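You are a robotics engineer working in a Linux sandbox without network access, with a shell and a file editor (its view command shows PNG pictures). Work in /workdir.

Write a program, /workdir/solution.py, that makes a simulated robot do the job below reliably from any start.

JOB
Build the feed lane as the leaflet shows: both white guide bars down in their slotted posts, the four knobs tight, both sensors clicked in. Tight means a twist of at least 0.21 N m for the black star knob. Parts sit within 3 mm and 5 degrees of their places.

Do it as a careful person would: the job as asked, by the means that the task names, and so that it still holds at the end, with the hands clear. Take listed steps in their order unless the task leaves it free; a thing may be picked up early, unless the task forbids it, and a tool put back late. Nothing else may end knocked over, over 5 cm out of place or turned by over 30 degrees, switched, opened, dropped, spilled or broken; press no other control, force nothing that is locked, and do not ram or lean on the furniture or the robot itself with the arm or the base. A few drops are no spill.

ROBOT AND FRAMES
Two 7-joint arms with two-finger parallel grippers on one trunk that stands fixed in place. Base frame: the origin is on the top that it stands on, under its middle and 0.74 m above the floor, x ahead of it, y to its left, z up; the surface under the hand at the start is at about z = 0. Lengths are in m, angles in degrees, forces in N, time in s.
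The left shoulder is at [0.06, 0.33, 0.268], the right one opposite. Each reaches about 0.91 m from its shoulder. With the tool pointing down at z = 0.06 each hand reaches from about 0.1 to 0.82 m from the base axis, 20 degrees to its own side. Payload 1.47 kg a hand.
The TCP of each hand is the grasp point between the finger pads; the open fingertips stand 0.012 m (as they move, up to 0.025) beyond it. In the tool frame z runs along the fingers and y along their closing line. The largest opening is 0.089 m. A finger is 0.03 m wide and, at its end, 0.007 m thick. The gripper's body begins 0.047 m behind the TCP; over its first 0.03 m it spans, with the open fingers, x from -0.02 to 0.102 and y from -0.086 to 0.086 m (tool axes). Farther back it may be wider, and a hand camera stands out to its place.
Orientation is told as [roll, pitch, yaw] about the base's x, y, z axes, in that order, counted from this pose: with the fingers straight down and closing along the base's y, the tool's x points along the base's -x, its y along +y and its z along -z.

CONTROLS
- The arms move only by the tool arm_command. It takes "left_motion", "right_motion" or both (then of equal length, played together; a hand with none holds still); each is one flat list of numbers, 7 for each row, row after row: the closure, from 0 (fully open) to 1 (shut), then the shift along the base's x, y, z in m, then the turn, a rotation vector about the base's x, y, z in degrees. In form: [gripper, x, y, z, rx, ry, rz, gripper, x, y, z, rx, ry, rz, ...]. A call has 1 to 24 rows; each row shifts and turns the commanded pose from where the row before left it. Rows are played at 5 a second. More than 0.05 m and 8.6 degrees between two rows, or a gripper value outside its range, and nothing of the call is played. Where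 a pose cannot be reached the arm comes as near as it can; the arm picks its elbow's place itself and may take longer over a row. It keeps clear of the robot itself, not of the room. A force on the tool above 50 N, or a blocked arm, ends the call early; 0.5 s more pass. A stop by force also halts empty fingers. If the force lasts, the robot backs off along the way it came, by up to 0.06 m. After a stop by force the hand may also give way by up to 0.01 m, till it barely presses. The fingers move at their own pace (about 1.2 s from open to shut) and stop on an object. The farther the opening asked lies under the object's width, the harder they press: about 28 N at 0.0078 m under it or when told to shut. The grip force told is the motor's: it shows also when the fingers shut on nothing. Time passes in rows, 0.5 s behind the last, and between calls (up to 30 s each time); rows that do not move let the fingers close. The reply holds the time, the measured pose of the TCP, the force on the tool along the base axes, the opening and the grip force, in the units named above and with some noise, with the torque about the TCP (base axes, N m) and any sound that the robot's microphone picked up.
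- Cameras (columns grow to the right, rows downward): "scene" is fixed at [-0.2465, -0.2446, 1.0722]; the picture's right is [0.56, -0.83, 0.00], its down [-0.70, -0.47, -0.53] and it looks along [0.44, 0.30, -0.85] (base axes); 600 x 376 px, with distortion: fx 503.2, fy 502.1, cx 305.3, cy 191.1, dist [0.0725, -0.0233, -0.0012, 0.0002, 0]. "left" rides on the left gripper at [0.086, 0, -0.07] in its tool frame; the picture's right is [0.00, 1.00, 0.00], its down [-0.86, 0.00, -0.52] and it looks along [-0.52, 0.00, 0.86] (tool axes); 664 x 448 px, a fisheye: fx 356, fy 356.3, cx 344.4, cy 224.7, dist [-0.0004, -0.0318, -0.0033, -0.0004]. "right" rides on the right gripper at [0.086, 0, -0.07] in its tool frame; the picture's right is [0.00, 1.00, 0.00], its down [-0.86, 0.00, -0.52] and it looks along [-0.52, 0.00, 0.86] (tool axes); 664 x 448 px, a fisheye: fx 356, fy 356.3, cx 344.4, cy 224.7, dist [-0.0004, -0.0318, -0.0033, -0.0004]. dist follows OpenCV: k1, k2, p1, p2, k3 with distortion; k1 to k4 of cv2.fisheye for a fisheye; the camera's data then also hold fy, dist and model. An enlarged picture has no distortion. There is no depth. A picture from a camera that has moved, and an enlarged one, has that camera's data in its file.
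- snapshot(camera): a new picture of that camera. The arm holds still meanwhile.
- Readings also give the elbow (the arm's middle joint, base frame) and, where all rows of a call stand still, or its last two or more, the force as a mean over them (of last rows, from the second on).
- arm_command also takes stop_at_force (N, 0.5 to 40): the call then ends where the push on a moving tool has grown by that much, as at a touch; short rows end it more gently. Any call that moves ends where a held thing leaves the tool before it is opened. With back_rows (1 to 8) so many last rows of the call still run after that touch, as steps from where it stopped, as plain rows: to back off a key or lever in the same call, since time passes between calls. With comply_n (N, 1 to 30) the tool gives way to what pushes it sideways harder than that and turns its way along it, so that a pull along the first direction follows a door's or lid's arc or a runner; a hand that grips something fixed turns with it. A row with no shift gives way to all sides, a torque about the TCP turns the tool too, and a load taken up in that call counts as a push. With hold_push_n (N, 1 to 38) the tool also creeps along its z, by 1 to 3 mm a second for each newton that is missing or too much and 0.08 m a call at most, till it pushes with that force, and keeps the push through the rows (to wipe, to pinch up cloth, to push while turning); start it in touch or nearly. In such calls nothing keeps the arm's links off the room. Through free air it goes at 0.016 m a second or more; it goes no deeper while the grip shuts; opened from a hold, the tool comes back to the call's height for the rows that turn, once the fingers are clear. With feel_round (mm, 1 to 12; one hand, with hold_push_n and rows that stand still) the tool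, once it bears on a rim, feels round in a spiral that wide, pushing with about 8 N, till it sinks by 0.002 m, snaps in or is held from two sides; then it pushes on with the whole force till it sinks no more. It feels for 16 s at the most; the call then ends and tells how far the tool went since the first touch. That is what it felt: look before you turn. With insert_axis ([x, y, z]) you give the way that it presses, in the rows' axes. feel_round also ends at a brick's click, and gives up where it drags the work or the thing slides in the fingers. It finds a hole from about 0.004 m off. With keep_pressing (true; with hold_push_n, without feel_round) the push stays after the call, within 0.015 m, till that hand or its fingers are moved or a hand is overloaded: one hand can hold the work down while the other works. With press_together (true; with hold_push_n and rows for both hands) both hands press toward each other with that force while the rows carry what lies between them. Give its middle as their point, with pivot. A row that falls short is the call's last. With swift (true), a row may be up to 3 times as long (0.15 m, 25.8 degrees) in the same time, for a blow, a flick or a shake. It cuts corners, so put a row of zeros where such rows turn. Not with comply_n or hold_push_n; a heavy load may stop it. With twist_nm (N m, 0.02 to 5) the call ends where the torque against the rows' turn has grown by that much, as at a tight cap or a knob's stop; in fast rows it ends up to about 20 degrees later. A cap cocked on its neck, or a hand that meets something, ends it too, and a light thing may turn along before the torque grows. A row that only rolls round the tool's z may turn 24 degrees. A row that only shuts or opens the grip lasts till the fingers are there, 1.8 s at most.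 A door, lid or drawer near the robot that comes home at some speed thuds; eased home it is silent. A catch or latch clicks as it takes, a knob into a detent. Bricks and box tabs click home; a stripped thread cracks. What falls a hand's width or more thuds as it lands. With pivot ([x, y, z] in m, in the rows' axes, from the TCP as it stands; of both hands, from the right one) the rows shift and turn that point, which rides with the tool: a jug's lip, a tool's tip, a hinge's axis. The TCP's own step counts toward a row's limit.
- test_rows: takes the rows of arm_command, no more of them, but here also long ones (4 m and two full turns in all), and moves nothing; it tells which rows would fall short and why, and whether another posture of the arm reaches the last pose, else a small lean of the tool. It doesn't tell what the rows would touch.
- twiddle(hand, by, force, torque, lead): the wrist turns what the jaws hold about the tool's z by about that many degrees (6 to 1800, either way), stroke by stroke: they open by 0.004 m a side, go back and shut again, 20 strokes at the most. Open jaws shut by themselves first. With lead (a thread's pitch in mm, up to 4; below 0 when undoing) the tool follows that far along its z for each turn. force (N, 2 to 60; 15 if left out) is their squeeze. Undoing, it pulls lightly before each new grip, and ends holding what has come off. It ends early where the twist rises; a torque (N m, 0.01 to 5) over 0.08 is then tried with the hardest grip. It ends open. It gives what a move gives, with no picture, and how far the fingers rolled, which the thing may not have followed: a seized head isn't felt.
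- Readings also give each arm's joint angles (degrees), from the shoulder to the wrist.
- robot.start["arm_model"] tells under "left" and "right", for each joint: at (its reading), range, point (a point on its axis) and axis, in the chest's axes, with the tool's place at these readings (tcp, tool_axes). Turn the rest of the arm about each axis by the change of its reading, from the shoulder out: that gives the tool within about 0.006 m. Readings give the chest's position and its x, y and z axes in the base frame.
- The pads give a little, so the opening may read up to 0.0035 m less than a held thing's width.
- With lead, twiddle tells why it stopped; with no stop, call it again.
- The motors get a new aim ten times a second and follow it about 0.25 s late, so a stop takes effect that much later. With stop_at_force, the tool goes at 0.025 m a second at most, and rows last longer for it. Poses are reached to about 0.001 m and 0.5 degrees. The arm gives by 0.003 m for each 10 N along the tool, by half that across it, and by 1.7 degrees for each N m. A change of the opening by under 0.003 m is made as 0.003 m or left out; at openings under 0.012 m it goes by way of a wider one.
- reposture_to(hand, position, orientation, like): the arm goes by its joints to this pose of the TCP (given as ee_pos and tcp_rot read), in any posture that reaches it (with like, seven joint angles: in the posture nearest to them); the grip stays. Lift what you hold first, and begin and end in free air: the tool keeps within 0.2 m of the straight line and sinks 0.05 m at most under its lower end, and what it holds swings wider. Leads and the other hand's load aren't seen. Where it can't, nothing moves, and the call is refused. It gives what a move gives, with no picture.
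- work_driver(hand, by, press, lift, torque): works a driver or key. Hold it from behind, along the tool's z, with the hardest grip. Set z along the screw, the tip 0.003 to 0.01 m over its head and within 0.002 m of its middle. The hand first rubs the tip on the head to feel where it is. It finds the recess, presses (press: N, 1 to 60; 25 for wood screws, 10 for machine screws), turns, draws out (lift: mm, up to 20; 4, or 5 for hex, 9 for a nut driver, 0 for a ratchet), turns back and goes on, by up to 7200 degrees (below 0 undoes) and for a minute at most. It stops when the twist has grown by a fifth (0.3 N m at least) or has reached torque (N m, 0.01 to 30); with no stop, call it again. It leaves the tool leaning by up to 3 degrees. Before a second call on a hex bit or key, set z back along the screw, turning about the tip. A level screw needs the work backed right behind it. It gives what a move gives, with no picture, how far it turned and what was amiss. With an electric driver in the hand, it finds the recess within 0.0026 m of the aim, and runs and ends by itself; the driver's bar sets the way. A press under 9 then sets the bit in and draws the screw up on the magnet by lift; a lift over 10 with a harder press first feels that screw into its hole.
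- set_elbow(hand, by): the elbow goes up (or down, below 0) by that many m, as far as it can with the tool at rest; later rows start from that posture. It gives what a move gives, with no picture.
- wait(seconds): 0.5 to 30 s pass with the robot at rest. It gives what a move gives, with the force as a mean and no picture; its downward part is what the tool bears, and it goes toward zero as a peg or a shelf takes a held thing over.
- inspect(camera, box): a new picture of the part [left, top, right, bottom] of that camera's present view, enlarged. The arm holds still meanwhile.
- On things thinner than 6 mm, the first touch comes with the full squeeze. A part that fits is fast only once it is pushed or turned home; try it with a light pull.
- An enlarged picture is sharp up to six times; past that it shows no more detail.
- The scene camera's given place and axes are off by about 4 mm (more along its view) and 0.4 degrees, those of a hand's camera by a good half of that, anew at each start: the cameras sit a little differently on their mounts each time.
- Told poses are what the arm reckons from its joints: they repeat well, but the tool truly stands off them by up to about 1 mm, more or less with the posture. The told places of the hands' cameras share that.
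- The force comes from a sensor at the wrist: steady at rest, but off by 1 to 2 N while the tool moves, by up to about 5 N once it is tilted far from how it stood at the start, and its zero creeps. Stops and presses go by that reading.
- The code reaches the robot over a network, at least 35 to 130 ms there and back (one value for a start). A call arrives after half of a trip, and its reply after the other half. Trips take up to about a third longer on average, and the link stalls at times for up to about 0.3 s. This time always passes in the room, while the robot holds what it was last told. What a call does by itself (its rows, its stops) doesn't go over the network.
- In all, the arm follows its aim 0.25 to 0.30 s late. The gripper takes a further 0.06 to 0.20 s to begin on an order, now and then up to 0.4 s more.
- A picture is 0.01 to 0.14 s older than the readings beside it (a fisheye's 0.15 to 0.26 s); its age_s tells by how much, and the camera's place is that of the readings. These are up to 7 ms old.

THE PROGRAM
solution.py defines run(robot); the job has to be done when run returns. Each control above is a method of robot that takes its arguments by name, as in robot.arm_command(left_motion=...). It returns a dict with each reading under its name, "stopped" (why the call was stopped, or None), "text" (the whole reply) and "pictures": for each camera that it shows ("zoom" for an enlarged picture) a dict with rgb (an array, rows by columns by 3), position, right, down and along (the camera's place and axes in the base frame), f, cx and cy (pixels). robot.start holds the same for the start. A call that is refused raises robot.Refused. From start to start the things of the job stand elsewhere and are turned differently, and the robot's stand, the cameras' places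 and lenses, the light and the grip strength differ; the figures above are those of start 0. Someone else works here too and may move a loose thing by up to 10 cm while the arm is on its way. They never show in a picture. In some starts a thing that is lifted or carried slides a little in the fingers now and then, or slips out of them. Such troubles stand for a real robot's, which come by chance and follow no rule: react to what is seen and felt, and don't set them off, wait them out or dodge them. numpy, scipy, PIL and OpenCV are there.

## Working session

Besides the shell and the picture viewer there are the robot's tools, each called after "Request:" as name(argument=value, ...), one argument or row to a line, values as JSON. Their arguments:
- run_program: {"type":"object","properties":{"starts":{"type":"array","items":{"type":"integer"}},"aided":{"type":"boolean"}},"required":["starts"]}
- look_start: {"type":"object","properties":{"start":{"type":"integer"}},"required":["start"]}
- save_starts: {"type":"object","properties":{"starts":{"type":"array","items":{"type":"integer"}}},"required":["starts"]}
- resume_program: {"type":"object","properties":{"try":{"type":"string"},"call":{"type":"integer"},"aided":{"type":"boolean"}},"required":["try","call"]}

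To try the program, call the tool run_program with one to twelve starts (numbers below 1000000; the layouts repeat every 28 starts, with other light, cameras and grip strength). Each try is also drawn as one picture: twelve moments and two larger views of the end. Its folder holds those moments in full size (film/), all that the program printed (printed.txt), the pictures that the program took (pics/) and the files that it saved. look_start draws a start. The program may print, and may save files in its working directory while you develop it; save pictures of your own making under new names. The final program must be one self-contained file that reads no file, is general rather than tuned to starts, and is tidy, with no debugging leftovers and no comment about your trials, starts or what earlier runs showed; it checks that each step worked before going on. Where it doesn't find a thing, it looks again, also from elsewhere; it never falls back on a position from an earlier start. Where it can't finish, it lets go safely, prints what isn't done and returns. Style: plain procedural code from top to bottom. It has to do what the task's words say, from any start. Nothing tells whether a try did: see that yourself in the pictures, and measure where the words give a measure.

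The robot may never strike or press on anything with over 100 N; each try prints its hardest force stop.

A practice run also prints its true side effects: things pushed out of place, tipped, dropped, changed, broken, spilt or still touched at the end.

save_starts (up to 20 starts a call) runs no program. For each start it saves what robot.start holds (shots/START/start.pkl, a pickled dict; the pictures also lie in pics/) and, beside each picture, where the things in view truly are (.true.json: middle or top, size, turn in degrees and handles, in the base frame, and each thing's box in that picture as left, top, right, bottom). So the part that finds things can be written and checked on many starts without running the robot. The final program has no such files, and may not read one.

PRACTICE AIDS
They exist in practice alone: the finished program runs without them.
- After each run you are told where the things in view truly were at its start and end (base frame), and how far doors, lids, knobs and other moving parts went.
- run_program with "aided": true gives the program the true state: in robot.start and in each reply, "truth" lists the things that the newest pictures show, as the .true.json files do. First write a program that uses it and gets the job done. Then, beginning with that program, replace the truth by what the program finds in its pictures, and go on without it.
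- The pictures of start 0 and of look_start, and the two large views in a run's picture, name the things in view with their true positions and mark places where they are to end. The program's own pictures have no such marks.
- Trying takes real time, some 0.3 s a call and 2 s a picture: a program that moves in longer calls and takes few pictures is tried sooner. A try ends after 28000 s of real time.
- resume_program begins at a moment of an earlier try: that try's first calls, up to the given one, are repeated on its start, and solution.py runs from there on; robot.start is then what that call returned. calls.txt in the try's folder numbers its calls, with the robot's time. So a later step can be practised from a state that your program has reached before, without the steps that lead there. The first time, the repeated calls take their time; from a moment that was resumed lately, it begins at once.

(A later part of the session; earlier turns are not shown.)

```bash
cd /workdir; cat src/i_work.py
```

```text
# ------------------------------------------------------------------ picking up and setting down

def feel_toward(hand, T, push, step):
    """A straight move that ends at a touch; tells whether it did."""
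    touched = bool(play(hand, rows_through(hand, [T], step, 2) + still(hand), stop_at_force=push))
    check_hold(hand)
    return touched


def press(hand, push, rows=(), **options):
    """Creeps straight down until the tool pushes that hard, and keeps the push through the rows."""
    stopped = play(hand, still(hand, 2) + list(rows), hold_push_n=push, insert_axis=[0, 0, -1], **options)
    log("  pressed", push, options or "", (stopped or "")[:70], force(hand), extras())  # dbg
    check_hold(hand)


def check_hold(hand):
    part = cell.held[hand]
    if part and finger_gap(hand) < part.grasp.width - 0.006:
        forget(part)
        raise Trouble(f"the {part.kind} slipped out of the fingers")


def locate(part, pictures, slack):
    """Corrects a loose part's pose from close pictures; raises Trouble if it is not there any more."""
    spread = np.array(rest_spread(part.kind, slack))
    spread[2] = 0.001
    if part.kind == "sensor":
        spread[3:5] = 3 if part.pose[2, 2] < 0.9 else 0.5
    if part.kind == "bar" and slack < 0.002:        # from close by its ends are out of sight
        spread[0] = 0.0001
    frame = flat(*part.pose[:3, 3], np.degrees(np.arctan2(part.pose[1, 0], part.pose[0, 0])))
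    fit = refit(SHAPES[part.kind], part.pose, pictures, known_things(part), spread, 40, frame)
    log("locate", part.kind, carry(inv(frame), fit.pose[:3, 3]) * 1000, turn_between(part.pose, fit.pose), fit.support, fit.shares[:2], fit.doubt[:3] * 1000)  # dbg
    keep(pictures, "locate", part.kind, fit.pose)  # dbg
    if fit.support < max(0.75 * BELIEF[part.kind][1], 0.2) or fit.shares[:2].min() < 0.12:
        forget(part)
        raise Trouble(f"the {part.kind} is not where it was seen")
    part.pose = fit.pose


def look_again(hand, part):
    """Makes sure of a part, and of what lies round it, from where the hand hovers."""
    play(hand, still(hand))
    picture = snapshot(hand)
    try:
        locate(part, [picture], 0.003)
    finally:
        notice(picture)


def pick(part, route):
    hand, grasp = route.hand, route.move.grasp
    go_to(route)
    cell.closure[hand] = 1 - route.move.gap / FULL_GAP
    look_again(hand, part)
    move = pick_move(part, grasp, part.pose)
    if not move:
        raise Trouble(f"there is no room round the {part.kind}")
    start, out, tool, *lifts = move.poses[1:]
    cell.closure[hand] = 1 - move.gap / FULL_GAP
    glide(hand, start, raised(out, 0.025))
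    locate(part, [enlargement(hand, corners_of(part.kind, part.pose))], 0.001)
    tool, back = part.pose @ grasp.tool, apart(out, tool)[0]
    glide(hand, backed(tool, back))
    if feel_toward(hand, tool, 5, 0.005):
        forget(part)
        raise Trouble(f"the fingers met something on the way to the {part.kind}")
    offset, idle = carry(inv(tcp(hand)), tool[:3, 3]), torque(hand)
    set_gap(hand, grasp.width - 0.01)
    play(hand, still(hand, 2))
    log("grip", finger_gap(hand) * 1000, offset * 1000, force(hand))  # dbg
    if not -0.004 < finger_gap(hand) - grasp.width < 0.003:
        forget(part)
        raise Trouble(f"the fingers did not close on the {part.kind} as expected")
    if part.kind in ("strip", "block", "bridge"):       # long things may have been moved lengthwise in the meantime
        locate(part, [snapshot(hand)], 0.001)
    part.grip, part.grasp, cell.held[hand] = pose(offset * (1, 0, 1)) @ inv(grasp.tool), grasp, part
    shift = tcp(hand) @ inv(move.tool)
    glide(hand, shift @ lifts[0], step=0.005)
    if part.kind == "bar" and norm(torque(hand) - idle) > 0.2:
        glide(hand, shift @ move.tool, step=0.005)
        forget(part)
        raise Trouble("the bar was not taken by its middle")
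    glide(hand, *(shift @ T for T in lifts[1:]), step=0.02)
    check_hold(hand)


def shove(part, route):
    """Pushes a part over the bench with the shut fingers, and looks where it went."""
    hand, (_, out, tool, *leaving) = route.hand, route.move.poses
    go_to(route)
    cell.setbacks.append(cell.trying)
    glide(hand, out)
    if not feel_toward(hand, tool, 5, 0.005):
        jammed = feel_toward(hand, route.move.beyond, 8, 0.004)
        log("pushed", jammed, (tcp(hand)[:3, 3] - tool[:3, 3]) * 1000, force(hand))  # dbg
        glide(hand, nudged(tcp(hand), (leaving[0] - route.move.beyond)[:3, 3]))
    forget(part)
    rise(hand)
    survey([part.kind], everywhere=False)


def measure_grip(hand, pictures):
    """Corrects the pose of the held part in the fingers, where it may have slid or turned."""
    part = cell.held[hand]
    form, things, tool = SHAPES[part.kind], known_things(part), tcp(hand)
    lengthwise = 0.02 if part.kind == "bar" else 1      # the ends of a held bar are out of sight
    fits = [refit(form, tool @ part.grip, pictures, things, (lengthwise * slide, 0.0005, slide, 0.3, turn, 0.3), starts, tool)
            for slide, turn, starts in ((0.001, 1, 24), (0.005, 6, 100))]
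    fit = fits[1] if fits[1].support > fits[0].support + 0.05 else fits[0]
    change = inv(tool) @ fit.pose @ inv(part.grip)
    log("in hand", change[:3, 3] * 1000, turn_between(np.eye(4), change), np.array([f.support for f in fits]), fit.shares[:3])  # dbg
    keep(pictures, "grip", part.kind, fit.pose)  # dbg
    part.grip = inv(tool) @ fit.pose
    return fit.support


def let_go(hand):
    part = cell.held[hand]
    part.pose = place_of(part)
    set_gap(hand, part.grasp.width + 0.008)
    cell.held[hand] = None
    rise(hand)


def rise(hand):
    """Draws the hand up until it, and what it holds, is over everything on the bench."""
    step = 0.01 if cell.held[hand] else 0.03
    if cleared(tcp(hand), present_gripper(hand))[2, 3] > tcp(hand)[2, 3] + 0.015:
        glide(hand, raised(tcp(hand), 0.02) if cell.held[hand] else backed(tcp(hand), 0.04), step=0.01, slack=0.025)
        glide(hand, cleared(tcp(hand), present_gripper(hand)), step=step, slack=0.012)


def bring(hand, goals):
    """Carries the held part over one of the goals, and tells which."""
    part = cell.held[hand]
    moves = filter(None, (place_move(part, part.grasp, goal) for goal in goals))
    options = [(move.cost + strain(hand, move) + apart(tcp(hand), move.tool)[1] / 200, hand, (move,)) for move in moves]
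    routes = easiest(options, 80)
    if not routes:
        raise Trouble(f"the {part.kind} cannot be brought to its place")
    go_to(routes[0])
    check_hold(hand)
    return routes[0].move.goal


def set_down(hand, goals):
    """Puts the held part on the bench at one of the goals."""
    part, goal = cell.held[hand], bring(hand, goals)
    measure_grip(hand, [snapshot(hand)])
    glide(hand, raised(goal @ inv(part.grip), 0.04))
    measure_grip(hand, [snapshot(hand), enlargement(hand, corners_of(part.kind, place_of(part)))])
    tool = goal @ inv(part.grip)
    glide(hand, raised(tool, 0.01))
    feel_toward(hand, raised(tool, -0.015), 3, 0.002)
    log("set down", (tcp(hand)[:3, 3] - tool[:3, 3]) * 1000)  # dbg
    let_go(hand)
    part.pose = goal


# ------------------------------------------------------------------ fitting

# How far above its seat a part can first meet what it goes on or into.
ENTRY = {"strip": 0.005, "block": 0.005, "post": 0.134, "bar": 0.1, "bridge": 0.029, "knob": 0.009, "sensor": 0.024}
# How high a part may still seem to stand when it is down; the pockets are only 5 mm deep.
SEATED = {"strip": 0.0022, "block": 0.0022, "post": 0.0022, "bar": 0.006, "bridge": 0.004, "knob": 0.0035, "sensor": 0.004}
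THREAD = 0.008      # how far a knob goes down as it is screwed on
TWIST, SWING = 0.35, 30     # N m to which a knob is tightened; degrees to each side of a stroke by hand


def measure_base(kind, pictures, near):
    """The shift that takes what a part goes on from where it is known to where these pictures show it."""
    form, T, things = PLATE, cell.plate, known_things()[1:]
    if kind == "sensor":
        bridge = min((p for p in cell.parts if p.kind == "bridge"), key=lambda p: norm(p.pose[:3, 3] - near))
        form, T, things = SHAPES["bridge"], bridge.pose, known_things(bridge)
    fit = refit(form, T, pictures, things, (0.001, 0.001, 0.001, 0.1, 0.1, 0.2), 40, pose(near))
    shift = fit.pose @ inv(T)
    log("base", (carry(shift, near) - near) * 1000, turn_between(np.eye(4), shift), fit.support, fit.doubt[:3] * 1000)  # dbg
    keep(pictures, "plate", "bridge" if kind == "sensor" else "plate", fit.pose)  # dbg
    return shift if fit.support > 0.25 else np.eye(4)


def line_up(hand, goal):
    """Looks at the held part and at its place, and brings it just over the entry. Gives the tool's pose for the goal."""
    part = cell.held[hand]
    entry = ENTRY[part.kind]
    glide(hand, raised(goal @ inv(part.grip), entry + 0.025))
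    mouth = carry(goal, (0, 0, entry - SHAPES[part.kind].half[2]))
    region = np.vstack([corners_of(part.kind, place_of(part)), mouth + 0.03 * BOX_CORNERS[:4] * (1, 1, 0)])
    pictures = [snapshot(hand), enlargement(hand, region)]
    measure_grip(hand, pictures)
    if part.kind != "bar":          # a held bar hides the plate
        goal = measure_base(part.kind, pictures, mouth) @ goal
    tool = goal @ inv(part.grip)
    glide(hand, raised(tool, entry + 0.008), step=0.01)
    return tool


def height_over(hand, tool):
    return tcp(hand)[2, 3] - tool[2, 3]


def work_down(hand, goal):
    """Lowers the held part until it bears at the goal, feeling round wherever it catches."""
    kind = cell.held[hand].kind
    for _ in range(4):
        tool = line_up(hand, goal)
        if not feel_toward(hand, raised(tool, ENTRY[kind] - 0.02), 4, 0.002) and ENTRY[kind] > 0.016:
            feel_toward(hand, raised(tool, -0.01), 5, 0.004)
        log("sank", height_over(hand, tool) * 1000, force(hand))  # dbg
        before = np.inf
        while height_over(hand, tool) < before - 0.002:
            before = height_over(hand, tool)
            for push, options in ((5, {}), (10, {"feel_round": 4})):
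                press(hand, push, **options)
                log("  at", (tcp(hand)[:3, 3] - tool[:3, 3]) * 1000)  # dbg
                if height_over(hand, tool) < SEATED[kind]:
                    return
        glide(hand, raised(tcp(hand), ENTRY[kind] + 0.012 - height_over(hand, tool)), step=0.008, slack=0.02)
    raise Trouble(f"the {kind} does not go in")


def lower_bar(hand, goal):
    """Lowers a bar into both slots. An end that lands on its post twists the wrist; the bar is then moved away from it."""
    entry, stride, last = ENTRY["bar"], 0.002, 0
    for _ in range(7):
        tool = line_up(hand, goal)
        idle = torque(hand)
        glide(hand, raised(tool, entry - 0.004), step=0.002)
        lever = np.cross((0, 0, 1), torque(hand) - idle) @ goal[:3, 0]
        log("bar lever", lever, torque(hand) - idle, force(hand))  # dbg
        if abs(lever) < 0.13:
            for _ in range(10):
                feel_toward(hand, raised(tcp(hand), -0.008 - height_over(hand, tool)), 7, 0.004)
                log("sank", height_over(hand, tool) * 1000, force(hand), torque(hand) - idle)  # dbg
                if height_over(hand, tool) < SEATED["bar"]:
                    return
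                glide(hand, nudged(tcp(hand), 0.001 * unit(force(hand) * (1, 1, 0))))
        else:
            stride, last = stride / 2 if lever * last < 0 else stride, lever
            goal = goal @ pose((-stride * np.sign(lever), 0, 0))
        glide(hand, raised(tcp(hand), entry + 0.015 - height_over(hand, tool)), step=0.008)
    raise Trouble("the bar does not go in")


def is_green(picture, points):
    red, green, blue = np.log(sample(picture.rgb, project(picture, points)[None])[0] + 4).T
    return np.median(green - (red + blue) / 2) > 0.25


def check_seat(hand, part, goal):
    """Looks whether a part that was let go sits at the goal, and raises Trouble if not."""
    corners = corners_of(part.kind, goal)
    views = [[snapshot(hand), enlargement(hand, corners)]]
    if part.kind == "strip":        # its height shows only from the side
        aside = view_from_above(goal[:3, 3] + (0.13, 0, 0), 0.27) or view_from_above(goal[:3, 3] - (0.13, 0, 0), 0.27)
        views += [[aside, enlargement(aside.hand, corners)]] if aside else []
    for view in views:
        back = inv(measure_base(part.kind, view, goal[:3, 3]))
        for picture in view:
            picture.pose, picture.fingers = back @ picture.pose, [(form, back @ T) for form, T in picture.fingers]
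    pictures = sum(views, [])
    fit = refit(SHAPES[part.kind], goal, pictures, known_things(part), (0.001, 0.001, 0.003, 1, 1, 0.5), 60)
    shift, angle = fit.pose[:3, 3] - goal[:3, 3], apart(goal, fit.pose)[1]
    log("seat", part.kind, shift * 1000, turn_between(goal, fit.pose), fit.support, fit.doubt[:3] * 1000)  # dbg
    keep(pictures, "after", part.kind, fit.pose)  # dbg
    ends = [carry(fit.pose, [(side * x, 0, 0.008) for x in (0.112, 0.114, 0.116)]) for side in (1, -1)]
    # An empty groove has much the same edges as a strip.
    if fit.support < 0.25 or part.kind == "strip" and not all(any(is_green(p, end) for p in pictures) for end in ends):
        forget(part)
        raise Trouble(f"the {part.kind} is not on its seat")
    if norm(shift[:2]) > 0.003 or shift[2] > SEATED[part.kind] + 0.0005 or angle > 5:
        part.pose = fit.pose if part.seat is None else goal
        raise Trouble(f"the {part.kind} does not sit right")


def fit_in(hand, goals, seat):
    """Puts the held part on its seat. Knobs and sensors have yet to be made fast after that."""
    part, goal = cell.held[hand], bring(hand, goals)
    resting = raised(goal, THREAD) if part.kind == "knob" else goal
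    cell.heard = ""
    (lower_bar if part.kind == "bar" else work_down)(hand, resting)
    let_go(hand)
    check_seat(hand, part, resting)
    part.pose, part.seat, part.fast = goal, seat, part.kind != "knob" and (part.kind != "sensor" or "snap" in cell.heard)


def twiddle_down(hand):
    """Screws a knob down by rolling the wrist; tells whether it got tight."""
    top = tcp(hand)
    for _ in range(6):
        stopped = call("twiddle", hand=hand, by=1800, force=20, torque=TWIST, lead=1.25)
        cell.aim[hand] = tcp(hand)
        log("twiddle", stopped, height_over(hand, top) * 1000, joints(hand), extras())  # dbg
        if stopped or height_over(hand, top) < -THREAD - 0.003:
            break
    return "twist" in (stopped or "")


def swing_down(hand, gap):
    """Screws a knob down by swinging the hand, which may be tilted, round it; tells whether it got tight."""
    def rows(opening, angle=0, count=1):
        return [[1 - opening / FULL_GAP, 0, 0, 0, 0, 0, angle / count]] * count

    for stroke in range(45):
        stopped = play(hand, rows(gap) + rows(gap, 2 * SWING if stroke else SWING, 8) + rows(gap) + rows(0.015)) or \
            play(hand, rows(0.015, -2 * SWING, 12), twist_nm=TWIST)
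        if stopped:
            log("stroke", stroke, stopped[:80], finger_gap(hand) * 1000, torque(hand), force(hand))  # dbg
            return "torque grew" in stopped
    return False


def tighten(part):
    """Turns a knob that sits on its stud until it is down on the bridge and tight."""
    route = plan_reach(part, -0.008, 0.042, (0, 15, -15, 25, -25), SWING)
    hand, tool = route.hand, route.move.tool
    log("reach", hand, slant_of(tool), route.cost, route.way[-1])  # dbg
    go_to(route)
    set_gap(hand, route.move.gap)
    upright = slant_of(tool) < 5
    if feel_toward(hand, raised(tool, 0.01 * upright), 5, 0.005):
        raise Trouble("the fingers met something on the way to the knob")
    tight = upright and twiddle_down(hand) or swing_down(hand, route.move.gap)
    set_gap(hand, route.move.gap)
    glide(hand, raised(tcp(hand), -height_over(hand, route.move.poses[0])), step=0.01, slack=0.02)
    check_seat(hand, part, part.pose)
    if not tight:
        raise Trouble("the knob is not tight yet")
    part.fast = True


def click_in(part):
    """Presses on a sensor that sits in its bridge until it snaps in."""
    route = plan_reach(part, SHAPES["sensor"].half[2], 0)
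    hand, tool = route.hand, route.move.tool
    go_to(route)
    glide(hand, raised(tool, 0.012))
    feel_toward(hand, raised(tool, -0.004), 3, 0.002)
    log("touch", height_over(hand, tool) * 1000, force(hand), extras())  # dbg
    for push in (28, 37):
        if "snap" not in cell.heard:
            press(hand, push)
            log("  at", (tcp(hand)[:3, 3] - tool[:3, 3]) * 1000)  # dbg
    glide(hand, route.move.poses[0], step=0.01, slack=0.02)
    check_seat(hand, part, part.pose)
    if "snap" not in cell.heard:
        raise Trouble("the sensor did not click")
    part.fast = True


# ------------------------------------------------------------------ the job

def open_seats(kind):
    taken = [part.seat for part in cell.parts if part.kind == kind]
    return sorted(((n, cell.plate @ T) for n, T in enumerate(seats(kind)) if n not in taken), key=lambda s: s[1][1, 3])


def move_out(part, seat, most_cost=np.inf):
    """Takes a part to a better place on the bench; tells whether there was a way."""
    plan = plan_relay(part, seat)
    if not plan or plan.cost > most_cost:
        return False
    log("relay", part.kind, plan.route.hand, part.pose[:3, 3], plan.goals[0][:3, 3], slant_of(plan.route.move.tool), plan.cost)  # dbg
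    pick(part, plan.route)
    set_down(plan.route.hand, plan.goals)
    return True


def slide_out(part):
    route = plan_push(part)
    if route:
        log("push", part.kind, route.hand, part.pose[:3, 3], (route.move.beyond - route.move.tool)[:3, 3], slant_of(route.move.tool), route.cost)  # dbg
        shove(part, route)
    return bool(route)


def near(kind, T, part, distance):
    return room_for(kind, T, [(part.pose, SHAPES[part.kind].half)]) < distance


def fit_next(kind):
    """Brings one more part of a kind to its seat, or nearer to it, or clears what is in its way."""
    survey([kind], everywhere=not loose(kind))
    parts, places = sorted(loose(kind), key=lambda part: part.pose[1, 3]), open_seats(kind)
    pairs = [(part, (seat, T)) for part, (seat, T) in list(zip(parts, places)) + list(product(parts, places))
             if not any(near(kind, T, p, 0.002) for p in loose() if p is not part)]
    for part, (seat, T) in pairs:
        plan = plan_fitting(part, part.pose, T)
        if plan and plan.route.cost > 4 and move_out(part, T, plan.cost - 3):
            return
        if plan:
            log("plan", kind, plan.route.hand, part.pose[:3, 3], seat, slant_of(plan.route.move.tool), plan.cost)  # dbg
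            pick(part, plan.route)
            fit_in(plan.route.hand, plan.goals, seat)
            return
    spots = [part.pose for part in parts] + [T for _, T in places]
    neighbours = [p for p in loose() if p.kind in ORDER and p.kind != kind and any(near(kind, T, p, 0.06) for T in spots)]
    if not (any(move_out(part, T) for part, (_, T) in pairs) or any(slide_out(part) for part in parts) or
            any(move_out(part, open_seats(part.kind)[0][1]) for part in neighbours if open_seats(part.kind))):
        cell.setbacks, cell.trying = [], None
        raise Trouble(f"no {kind} can be reached" if parts else f"no further {kind} is to be seen")


def clear_ahead(kind):
    """Moves away a later part that the growing lane would put out of reach; tells whether all is clear."""
    for part in loose():
        if part.sure and part.kind in ORDER[ORDER.index(kind) + 1:] and \
                room_for(part.kind, part.pose, cell.fixed[1:2]) < 0.15 and not at_its_turn(can_take, part, part.pose):
            log("ahead", part.kind, part.pose[:3, 3])  # dbg
            if move_out(part, open_seats(part.kind)[0][1]) or slide_out(part):
                return False
    return True


def recover():
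    """After a trouble: brings both hands up over the bench, empty."""
    for hand in HANDS:
        part = cell.held[hand]
        play(hand, still(hand, 2))
        if part and finger_gap(hand) < part.grasp.width - 0.006:
            forget(part)
        if not cell.held[hand] and finger_gap(hand) > (1 - cell.closure[hand]) * FULL_GAP + 0.002:
            set_gap(hand, finger_gap(hand) + 0.009)
        rise(hand)
        if cell.held[hand]:
            set_down(hand, [T for spot in free_spots(part, tcp(hand)[:3, 3]) for T in resting_poses(part, spot)] or [part.pose])


def attempt(step, *arguments):
    """Runs a step and, if it goes wrong, says why and makes the hands free again."""
    for action in (lambda: step(*arguments), recover, recover, recover, recover):
        cell.trying = None
        try:
            return action()
        except Trouble as trouble:
            print(f"Trouble: {trouble}.")
            cell.setbacks += [cell.trying] if cell.trying else []
    raise Trouble("the hands could not be made free")


def setup(robot):
    cell.robot, cell.reply, cell.rng = robot, robot.start, np.random.default_rng(0)
    cell.parts, cell.lost_at, cell.setbacks, cell.trying, cell.heard = [], None, [], None, ""
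    cell.arms = {hand: build_arm(hand) for hand in HANDS}
    cell.mast = np.vstack([beads(*c) for c in MAST_CAPSULES])
    cell.closure = {hand: 0.0 for hand in HANDS}
    cell.held = {hand: None for hand in HANDS}
    cell.aim = {hand: tcp(hand) for hand in HANDS}
    cell.mount = {hand: np.eye(4) for hand in HANDS}
    cell.camera_place = {hand: carry(inv(tcp(hand)), robot.start["pictures"][hand]["position"]) for hand in HANDS}
    cell.lens = {hand: read_picture(hand, robot.start["pictures"][hand]) for hand in HANDS}
    # Until the plate is found, the leaflet and the walls are taken to be as near as they can be.
    cell.fixed = [box((0.44, -2, 0), (0.7, 2, 0.3))]
    cell.bench = np.array([(-0.1, -0.9), (0.66, 0.9)])
    cell.wall_x, cell.wall_y = 0.66, min(-0.48, (present_spheres("right")[0] @ (0, 1, 0, -1)).min() - 0.02)


def still_to_do(kind):
    return COUNTS[kind] - sum(part.fast for part in cell.parts if part.kind == kind)


def build():
    for kind in ORDER:
        for _ in range(8 if kind in ("post", "bar") else 0):
            if attempt(clear_ahead, kind):
                break
        for _ in range(4 * COUNTS[kind] + 8):
            waiting = [part for part in cell.parts if part.seat is not None and not part.fast]
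            checkpoint() if still_to_do(kind) else 0  # dbg
            if waiting:
                attempt(tighten if waiting[0].kind == "knob" else click_in, waiting[0])
            elif still_to_do(kind):
                attempt(fit_next, kind)
        if still_to_do(kind):
            raise Trouble(f"not every {kind} could be fitted")


def stand_back():
    """Empties the hands and takes them up, clear of the lane."""
    for hand, side in zip(HANDS, (1, -1)):
        if cell.held[hand]:
            press(hand, 3)
            let_go(hand)
        rise(hand)
        aim_camera(hand, np.array([0.35, 0.35 * side, 0]), 0.5, yaws_near(present_yaw(hand)))


def run(robot):
    setup(robot)
    for steps in ((find_plate, calibrate, lambda: survey(COUNTS), build), (stand_back,)):
        try:
            for step in steps:
                step()
        except Trouble as trouble:
            print(f"Stopped: {trouble}.")
    undone = [f"{still_to_do(kind)} of {COUNTS[kind]} {kind}s" for kind in ORDER if still_to_do(kind)]
    print("Not fitted: " + ", ".join(undone) + "." if undone else "The feed lane is built.")
```

```bash
cd /workdir; cat src/d_models.py src/e_see.py
```

```text
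# ------------------------------------------------------------------ the things' shapes

def rectangle(x, y, half_x, half_y):
    return np.array([(-1, -1), (1, -1), (1, 1), (-1, 1)]) * (half_x, half_y) + (x, y)


def circle(x, y, radius, lobes=0.0):
    angles = np.linspace(0, 2 * np.pi, 36, endpoint=False)
    return (radius + lobes * np.cos(6 * angles))[:, None] * np.c_[np.cos(angles), np.sin(angles)] + (x, y)


def edge(a, b):
    """Samples along an edge: place, step to the next sample, and a normal that stays zero
    for an edge which is seen from every side."""
    count = int(norm(np.subtract(b, a)) / 0.00203) + 1
    step = np.subtract(b, a) / count
    return np.c_[a + (np.arange(count)[:, None] + 0.5) * step, np.tile(step, (count, 1)), np.zeros((count, 3))]


def rim(outline, z):
    return np.vstack([edge((*a, z), (*b, z)) for a, b in zip(outline, np.roll(outline, -1, axis=0))])


def uprights(outline, low, high):
    return np.vstack([edge((*corner, low), (*corner, high)) for corner in outline])


def flanks(x, y, radius, low, high):
    """The two lines that outline a cylinder; they are moved out to its sides for each view."""
    lines = [edge((x, y, low), (x, y, high)) for _ in range(2)]
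    lines[0][:, 6], lines[1][:, 6] = radius, -radius
    return np.vstack(lines)


def prism(outline, low, high):
    """A convex solid as planes (normal, offset), slightly shrunk so as not to hide its own edges."""
    normals = unit((np.roll(outline, -1, axis=0) - outline) @ [[0, -1], [1, 0]])
    planes = np.c_[normals, np.zeros(len(outline)), (normals * outline).sum(axis=1)]
    return np.vstack([planes, (0, 0, 1, high), (0, 0, -1, -low)]) - (0, 0, 0, 0.0001)


def cuboid(half):
    outline = rectangle(0, 0, *half[:2])
    return [rim(outline, half[2]), rim(outline, -half[2]), uprights(outline, -half[2], half[2])], \
           [prism(outline, -half[2], half[2])]


def shape(half, colour, edges, solids, rests=((0, 0, 0),), spins=None):
    """`rests` are the turns in which it can lie; a round thing has `spins`, the turns about its z worth trying."""
    edges = np.vstack(edges)
    return SimpleNamespace(half=np.array(half), colour=colour, edges=edges, solids=solids, rests=rests, spins=spins,
                           span=norm(edges[:, :3], axis=1).max() + 0.015)


PLATE_TOP, POCKET_FLOOR, STUD_TOP = 0.016, 0.011, 0.145
CORNERS = rectangle(0, 0, 1, 1)
STUDS = CORNERS * (0.052, 0.166)


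def plate_shape():
    outlines = [rectangle(*c, 0.0178, 0.0208) for c in CORNERS * (0.052, 0.159)]
    outlines += [rectangle(x, 0, 0.0098, 0.1208) for x in (-0.02, 0.02)]
    outlines += [rectangle(0, -0.165, 0.0278, 0.0118), rectangle(0, 0, 0.0819, 0.1999)]
    edges = [rim(o, PLATE_TOP) for o in outlines] + [rim(circle(*c, 0.0047), 0.0189) for c in CORNERS * (0.073, 0.191)]
    for c in STUDS:
        edges += [rim(circle(*c, 0.003), STUD_TOP), flanks(*c, 0.004, 0.127, STUD_TOP - 0.001)]
    solids = [prism(circle(*c, 0.0039)[::3], 0, STUD_TOP - 0.001) for c in STUDS] + [prism(outlines[-1], 0, PLATE_TOP)]
    return shape((0.082, 0.2, PLATE_TOP), "dark", edges, solids)


def post_shape(side=0.0132, back=0.0075):
    outline = np.array([(-0.02, -0.017), (0.02, -0.017), (0.02, -side), (back, -side), (back, side), (0.02, side),
                        (0.02, 0.017), (-0.02, 0.017)])
    edges = [rim(o, z) for o in (outline, circle(-0.007, 0, 0.0048)) for z in (-0.0525, 0.0525)]
    walls = [rectangle((back - 0.02) / 2, 0, (back + 0.02) / 2, 0.017)]
    walls += [rectangle(0, s * (0.017 + side) / 2, 0.02, (0.017 - side) / 2) for s in (-1, 1)]
    return shape((0.02, 0.017, 0.0525), "light", edges + [uprights(outline, -0.0525, 0.0525)],
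                 [prism(o, -0.0525, 0.0525) for o in walls])


def knob_shape():
    edges = [rim(circle(0, 0, 0.01385, 0.0008), 0.012), rim(circle(0, 0, 0.005)[::6], 0.012)]
    edges += [rim(circle(0, 0, 0.0157, 0.0008), z) for z in (0.0098, -0.001)]
    solids = [prism(circle(0, 0, 0.0164)[::6], -0.001, 0.0098), prism(circle(0, 0, 0.0146)[::6], -0.001, 0.012)]
    return shape((0.0155, 0.0155, 0.012), "dark", edges, solids, spins=(0, 20, 40))


def sensor_shape():
    steps = ((0.009, -0.0262, -0.003), (0.013, -0.003, 0.002), (0.0105, 0.002, 0.0262))
    edges = [e for r, low, high in steps[1:]        # the stem mirrors its surroundings and shows no true edges
             for e in (rim(circle(0, 0, r), low), rim(circle(0, 0, r), high), flanks(0, 0, r, low, high))]
    return shape((0.013, 0.013, 0.027), "orange", edges, [prism(circle(0, 0, r)[::2], low, high) for r, low, high in steps],
                 rests=((0, 0, 0), (0, 90, 0)), spins=(0,))


def box_shape(half, colour, holes=(), rests=((0, 0, 0),)):
    """A box, with holes (x, y, radius) that go through it from the top."""
    edges, solids = cuboid(half)
    return shape(half, colour, edges + [rim(circle(*h), z) for h in holes for z in (-half[2], half[2])], solids, rests)


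PLATE = plate_shape()
LEAFLET = box_shape((0.07, 0.222, 0.158), None)
FINGER = box_shape((0.017, 0.007, 0.031), None)
SHAPES = {"plate": PLATE, "post": post_shape(), "knob": knob_shape(), "sensor": sensor_shape(),
          "strip": box_shape((0.12, 0.009, 0.008), "green"), "block": box_shape((0.0108, 0.0268, 0.0273), "red"),
          "bar": box_shape((0.1495, 0.0108, 0.049), "light"),
          "bridge": box_shape((0.022, 0.07, 0.006), "blue", [(0, -0.052, 0.0048), (0, 0.052, 0.0048), (0, 0, 0.0096)]),
          "holder": box_shape((0.046, 0.019, 0.0145), "grey", [(-0.025, 0, 0.01), (0.025, 0, 0.01)])}


# ------------------------------------------------------------------ pictures

def camera_pose(hand, data):
    """The camera's pose; its place is reckoned from the TCP, so that seeing and moving share one frame."""
    T = np.eye(4)
    T[:3] = np.array([data["right"], data["down"], data["along"], carry(tcp(hand), cell.camera_place[hand])]).T
    return T @ cell.mount[hand]


def read_picture(hand, data):
    """A hand camera's picture, with the camera's corrected pose and what of the robot is in the way."""
    gap = finger_gap(hand)
    return SimpleNamespace(
        hand=hand, rgb=np.asarray(data["rgb"], np.float32), pose=camera_pose(hand, data), tool=tcp(hand),
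        f=np.array([data["f"], data.get("fy", data["f"])]), middle=np.array([data["cx"], data["cy"]]),
        fisheye=data.get("dist"), spheres=np.vstack([cell.mast] + [present_spheres(h, False)[0] for h in HANDS]),
        fingers=[(FINGER, tcp(hand) @ pose((0, side * (gap / 2 + 0.006), tip_reach(gap) - 0.029))) for side in (-1, 1)],
        slopes=None, colours=None)


def snapshot(hand):
    return read_picture(hand, cell.robot.snapshot(camera=hand)["pictures"][hand])


def lens_at(hand, tool):
    """The hand's camera as it would stand with the tool at that pose."""
    lens = cell.lens[hand]
    return SimpleNamespace(**{**vars(lens), "pose": tool @ inv(lens.tool) @ lens.pose})


def enlargement(hand, points):
    """An enlarged picture that covers the points."""
    height, width = cell.lens[hand].rgb.shape[:2]
    pixels = np.clip(project(lens_at(hand, tcp(hand)), points), 0, (width, height))
    size = np.clip(np.ptp(pixels, axis=0).max() + 20, 120, height)
    corner = np.clip((pixels.min(axis=0) + pixels.max(axis=0) - size) / 2, 0, (width - size, height - size))
    box = [int(v) for v in (*corner, *(corner + size))]
    return read_picture(hand, cell.robot.inspect(camera=hand, box=box)["pictures"]["zoom"])


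def project(picture, points):
    local = (np.asarray(points) - picture.pose[:3, 3]) @ picture.pose[:3, :3]
    if picture.fisheye is None:
        return local[..., :2] / np.maximum(local[..., 2:], 1e-3) * picture.f + picture.middle
    off = norm(local[..., :2], axis=-1, keepdims=True) + 1e-12
    angle = np.arctan2(off, local[..., 2:])
    bent = np.where(angle < 1.2, angle * np.polyval([*picture.fisheye[::-1], 1], angle ** 2), 9)
    return local[..., :2] / off * bent * picture.f + picture.middle


def sample(image, pixels):
    """The image at pixels (rows x columns x 2); zero outside it."""
    return cv2.remap(image, np.clip(pixels, -9, 9999).astype(np.float32), None, cv2.INTER_LINEAR)


def behind_solid(points, eye, planes):
    """Which points a convex solid hides from the eye."""
    here, there = points @ planes[:, :3].T - planes[:, 3], planes[:, :3] @ eye - planes[:, 3]
    crossing = here / np.where(here == there, 1e-12, here - there)
    enter = np.where(here > 0, np.where(there > 0, 9, crossing), 0).max(axis=1)
    return enter < np.where((here <= 0) & (there > 0), crossing, 1).min(axis=1)


def behind_spheres(points, eye, spheres):
    spheres = spheres[norm(spheres[:, :3] - eye, axis=1) > spheres[:, 3] + 0.014]
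    rays, toward = points - eye, spheres[:, :3] - eye
    along = np.clip(unit(rays) @ toward.T, 0, norm(rays, axis=1, keepdims=True))
    return ((toward ** 2).sum(axis=1) - 2 * along * (unit(rays) @ toward.T) + along ** 2 < spheres[:, 3] ** 2).any(axis=1)


def hidden(points, eye, things):
    """Which points the things, each a (shape, pose), hide from the eye."""
    mask = np.zeros(len(points), bool)
    for form, T in things:
        near = norm(np.cross(unit(points - eye), T[:3, 3] - eye), axis=1) < form.span
        for planes in form.solids if near.any() else ():
            mask[near] |= behind_solid(carry(inv(T), points[near]), carry(inv(T), eye), planes)
    return mask


def visible_edges(picture, form, T, things):
    """Places and steps, in the shape's frame, of the edge samples that the picture can show."""
    eye = picture.pose[:3, 3]
    points, steps, radii = form.edges[:, :3], form.edges[:, 3:6], form.edges[:, 6:7]
    points = points + radii * unit(np.cross(steps, carry(inv(T), eye) - points))
    pixels = project(picture, carry(T, points))
    keep = ((pixels > 4) & (pixels < np.array(picture.rgb.shape[1::-1]) - 5)).all(axis=1)
    placed = carry(T, points[keep])
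    keep[keep] = ~(behind_spheres(placed, eye, picture.spheres) |
                   hidden(placed, eye, [(form, T), *things, *picture.fingers]))
    return points[keep], steps[keep]


def edge_candidates(picture, pixels, normals, reach):
    """Offsets (pixels) and strengths of the clearest brightness or colour steps across each sample."""
    if picture.slopes is None:
        smooth = cv2.GaussianBlur(picture.rgb, (0, 0), 1.0)
        picture.slopes = [cv2.Sobel(smooth, -1, *d, scale=1 / 8) for d in ((1, 0), (0, 1))] + [smooth.mean(axis=2)]
    offsets = np.arange(-reach, reach + 1.0)
    gx, gy, level = (sample(image, pixels[:, None] + offsets[:, None] * normals[:, None]) for image in picture.slopes)
    nx, ny = normals[:, None, None, 0], normals[:, None, None, 1]
    across, along = norm(gx * nx + gy * ny, axis=2), norm(gy * nx - gx * ny, axis=2)
    before, here, after = across[:, :-2], across[:, 1:-1], across[:, 2:]
    contrast = (np.maximum(across - along - 0.5, 0) / (level + 25))[:, 1:-1] * (here > before) * (here >= after)
    where = offsets[1:-1] + np.clip((before - after) / np.minimum(2 * (before - 2 * here + after), -1e-6), -1, 1)
    best = np.argsort(-contrast, axis=1)[:, :4]
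    contrast = np.take_along_axis(contrast, best, axis=1)
    return np.take_along_axis(where, best, axis=1), contrast / (contrast + 0.03)


def measure(form, pictures, place, values, spread, reach, things):
    """For each visible edge sample: how it moves with the values, where steps lie near it (both
    in m), their strengths, the sample's weight and the size of a pixel there."""
    rows = []
    for picture in pictures:
        T = place(values)
        points, steps = visible_edges(picture, form, T, things)
        if not len(points):
            continue
        pixels = project(picture, carry(T, points))
        tangents = project(picture, carry(T, points + steps)) - pixels
        normals = unit(tangents) @ [[0, 1], [-1, 0]]
        grain = norm(carry(T, points) - picture.pose[:3, 3], axis=1) / picture.f[0]
        moves = [((project(picture, carry(place(values + d), points)) - pixels) * normals).sum(axis=1)
                 for d in 0.01 * np.diag(spread)]
        where, strength = edge_candidates(picture, pixels, normals, int(min(reach / np.median(grain), 70)) + 4)
        rows.append((100 * np.transpose(moves) * grain[:, None], where * grain[:, None], strength,
                     np.minimum(norm(tangents, axis=1) / 5, 1), grain))
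    return [np.concatenate(column) for column in zip(*rows)]


def fit_edges(form, pictures, place, spread, reach, things=(), starts=24):
    """Fits values, expected near zero within `spread`, so that the shape at place(values)
    lies on the edges in the pictures. Also tells what share of its visible edges is borne out (edges that alone
    fix a value count more), that share among the edges that fix each value, and how doubtful each value remains."""
    spread = np.array(spread, float)
    values, support = np.zeros(len(spread)), 0.0
    for reach, starts in ((reach, starts), (reach / 4, 1), (0.0005, 1)):
        seen = measure(form, pictures, place, values, spread, reach, things)
        if not seen or seen[3].sum() < 4:
            return values, 0.0, 0 * spread, spread
        moves, where, strength, weight, grain = seen
        finest = np.maximum(0.7 * grain, 0.00015)
        trust = weight * min(0.3, 60 / weight.sum())
        guesses = cell.rng.normal(size=(starts, len(spread))) * (np.arange(starts) > 0)[:, None]
        for widths in np.geomspace(reach / 4 / (1 + 2 * (np.arange(starts) % 3)), 0.0001, 10):
            width = np.maximum(widths[:, None], finest)[..., None]
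            misses = where - (guesses @ moves.T)[..., None]
            match = strength * np.exp(-0.5 * (misses / width) ** 2)
            share = match / (match.sum(axis=2, keepdims=True) + 0.25) * trust[:, None] / width ** 2
            stiffness = (moves.T * share.sum(axis=2)[:, None]) @ moves + np.eye(len(spread))
            pull = (share * misses).sum(axis=2) @ moves - guesses - values / spread
            guesses = guesses + np.linalg.solve(stiffness, pull[..., None])[..., 0]
        full = (moves.T * trust / finest ** 2) @ moves + np.eye(len(spread))
        leverage = weight * ((moves @ inv(full)) * moves).sum(axis=1) / finest ** 2
        supports = match.max(axis=2) @ (weight / weight.sum() + leverage / leverage.sum()) / 2
        best = np.argmax(supports - 0.002 * ((guesses + values / spread) ** 2).sum(axis=1))
        values, support = values + guesses[best] * spread, supports[best]
    fixing = moves.T ** 2 * trust / finest ** 2
    shares = (fixing @ match[best].max(axis=1) + 1) / (fixing.sum(axis=1) + 1)
    return values, support, shares, spread * np.sqrt(np.diag(inv(stiffness[best])))
```

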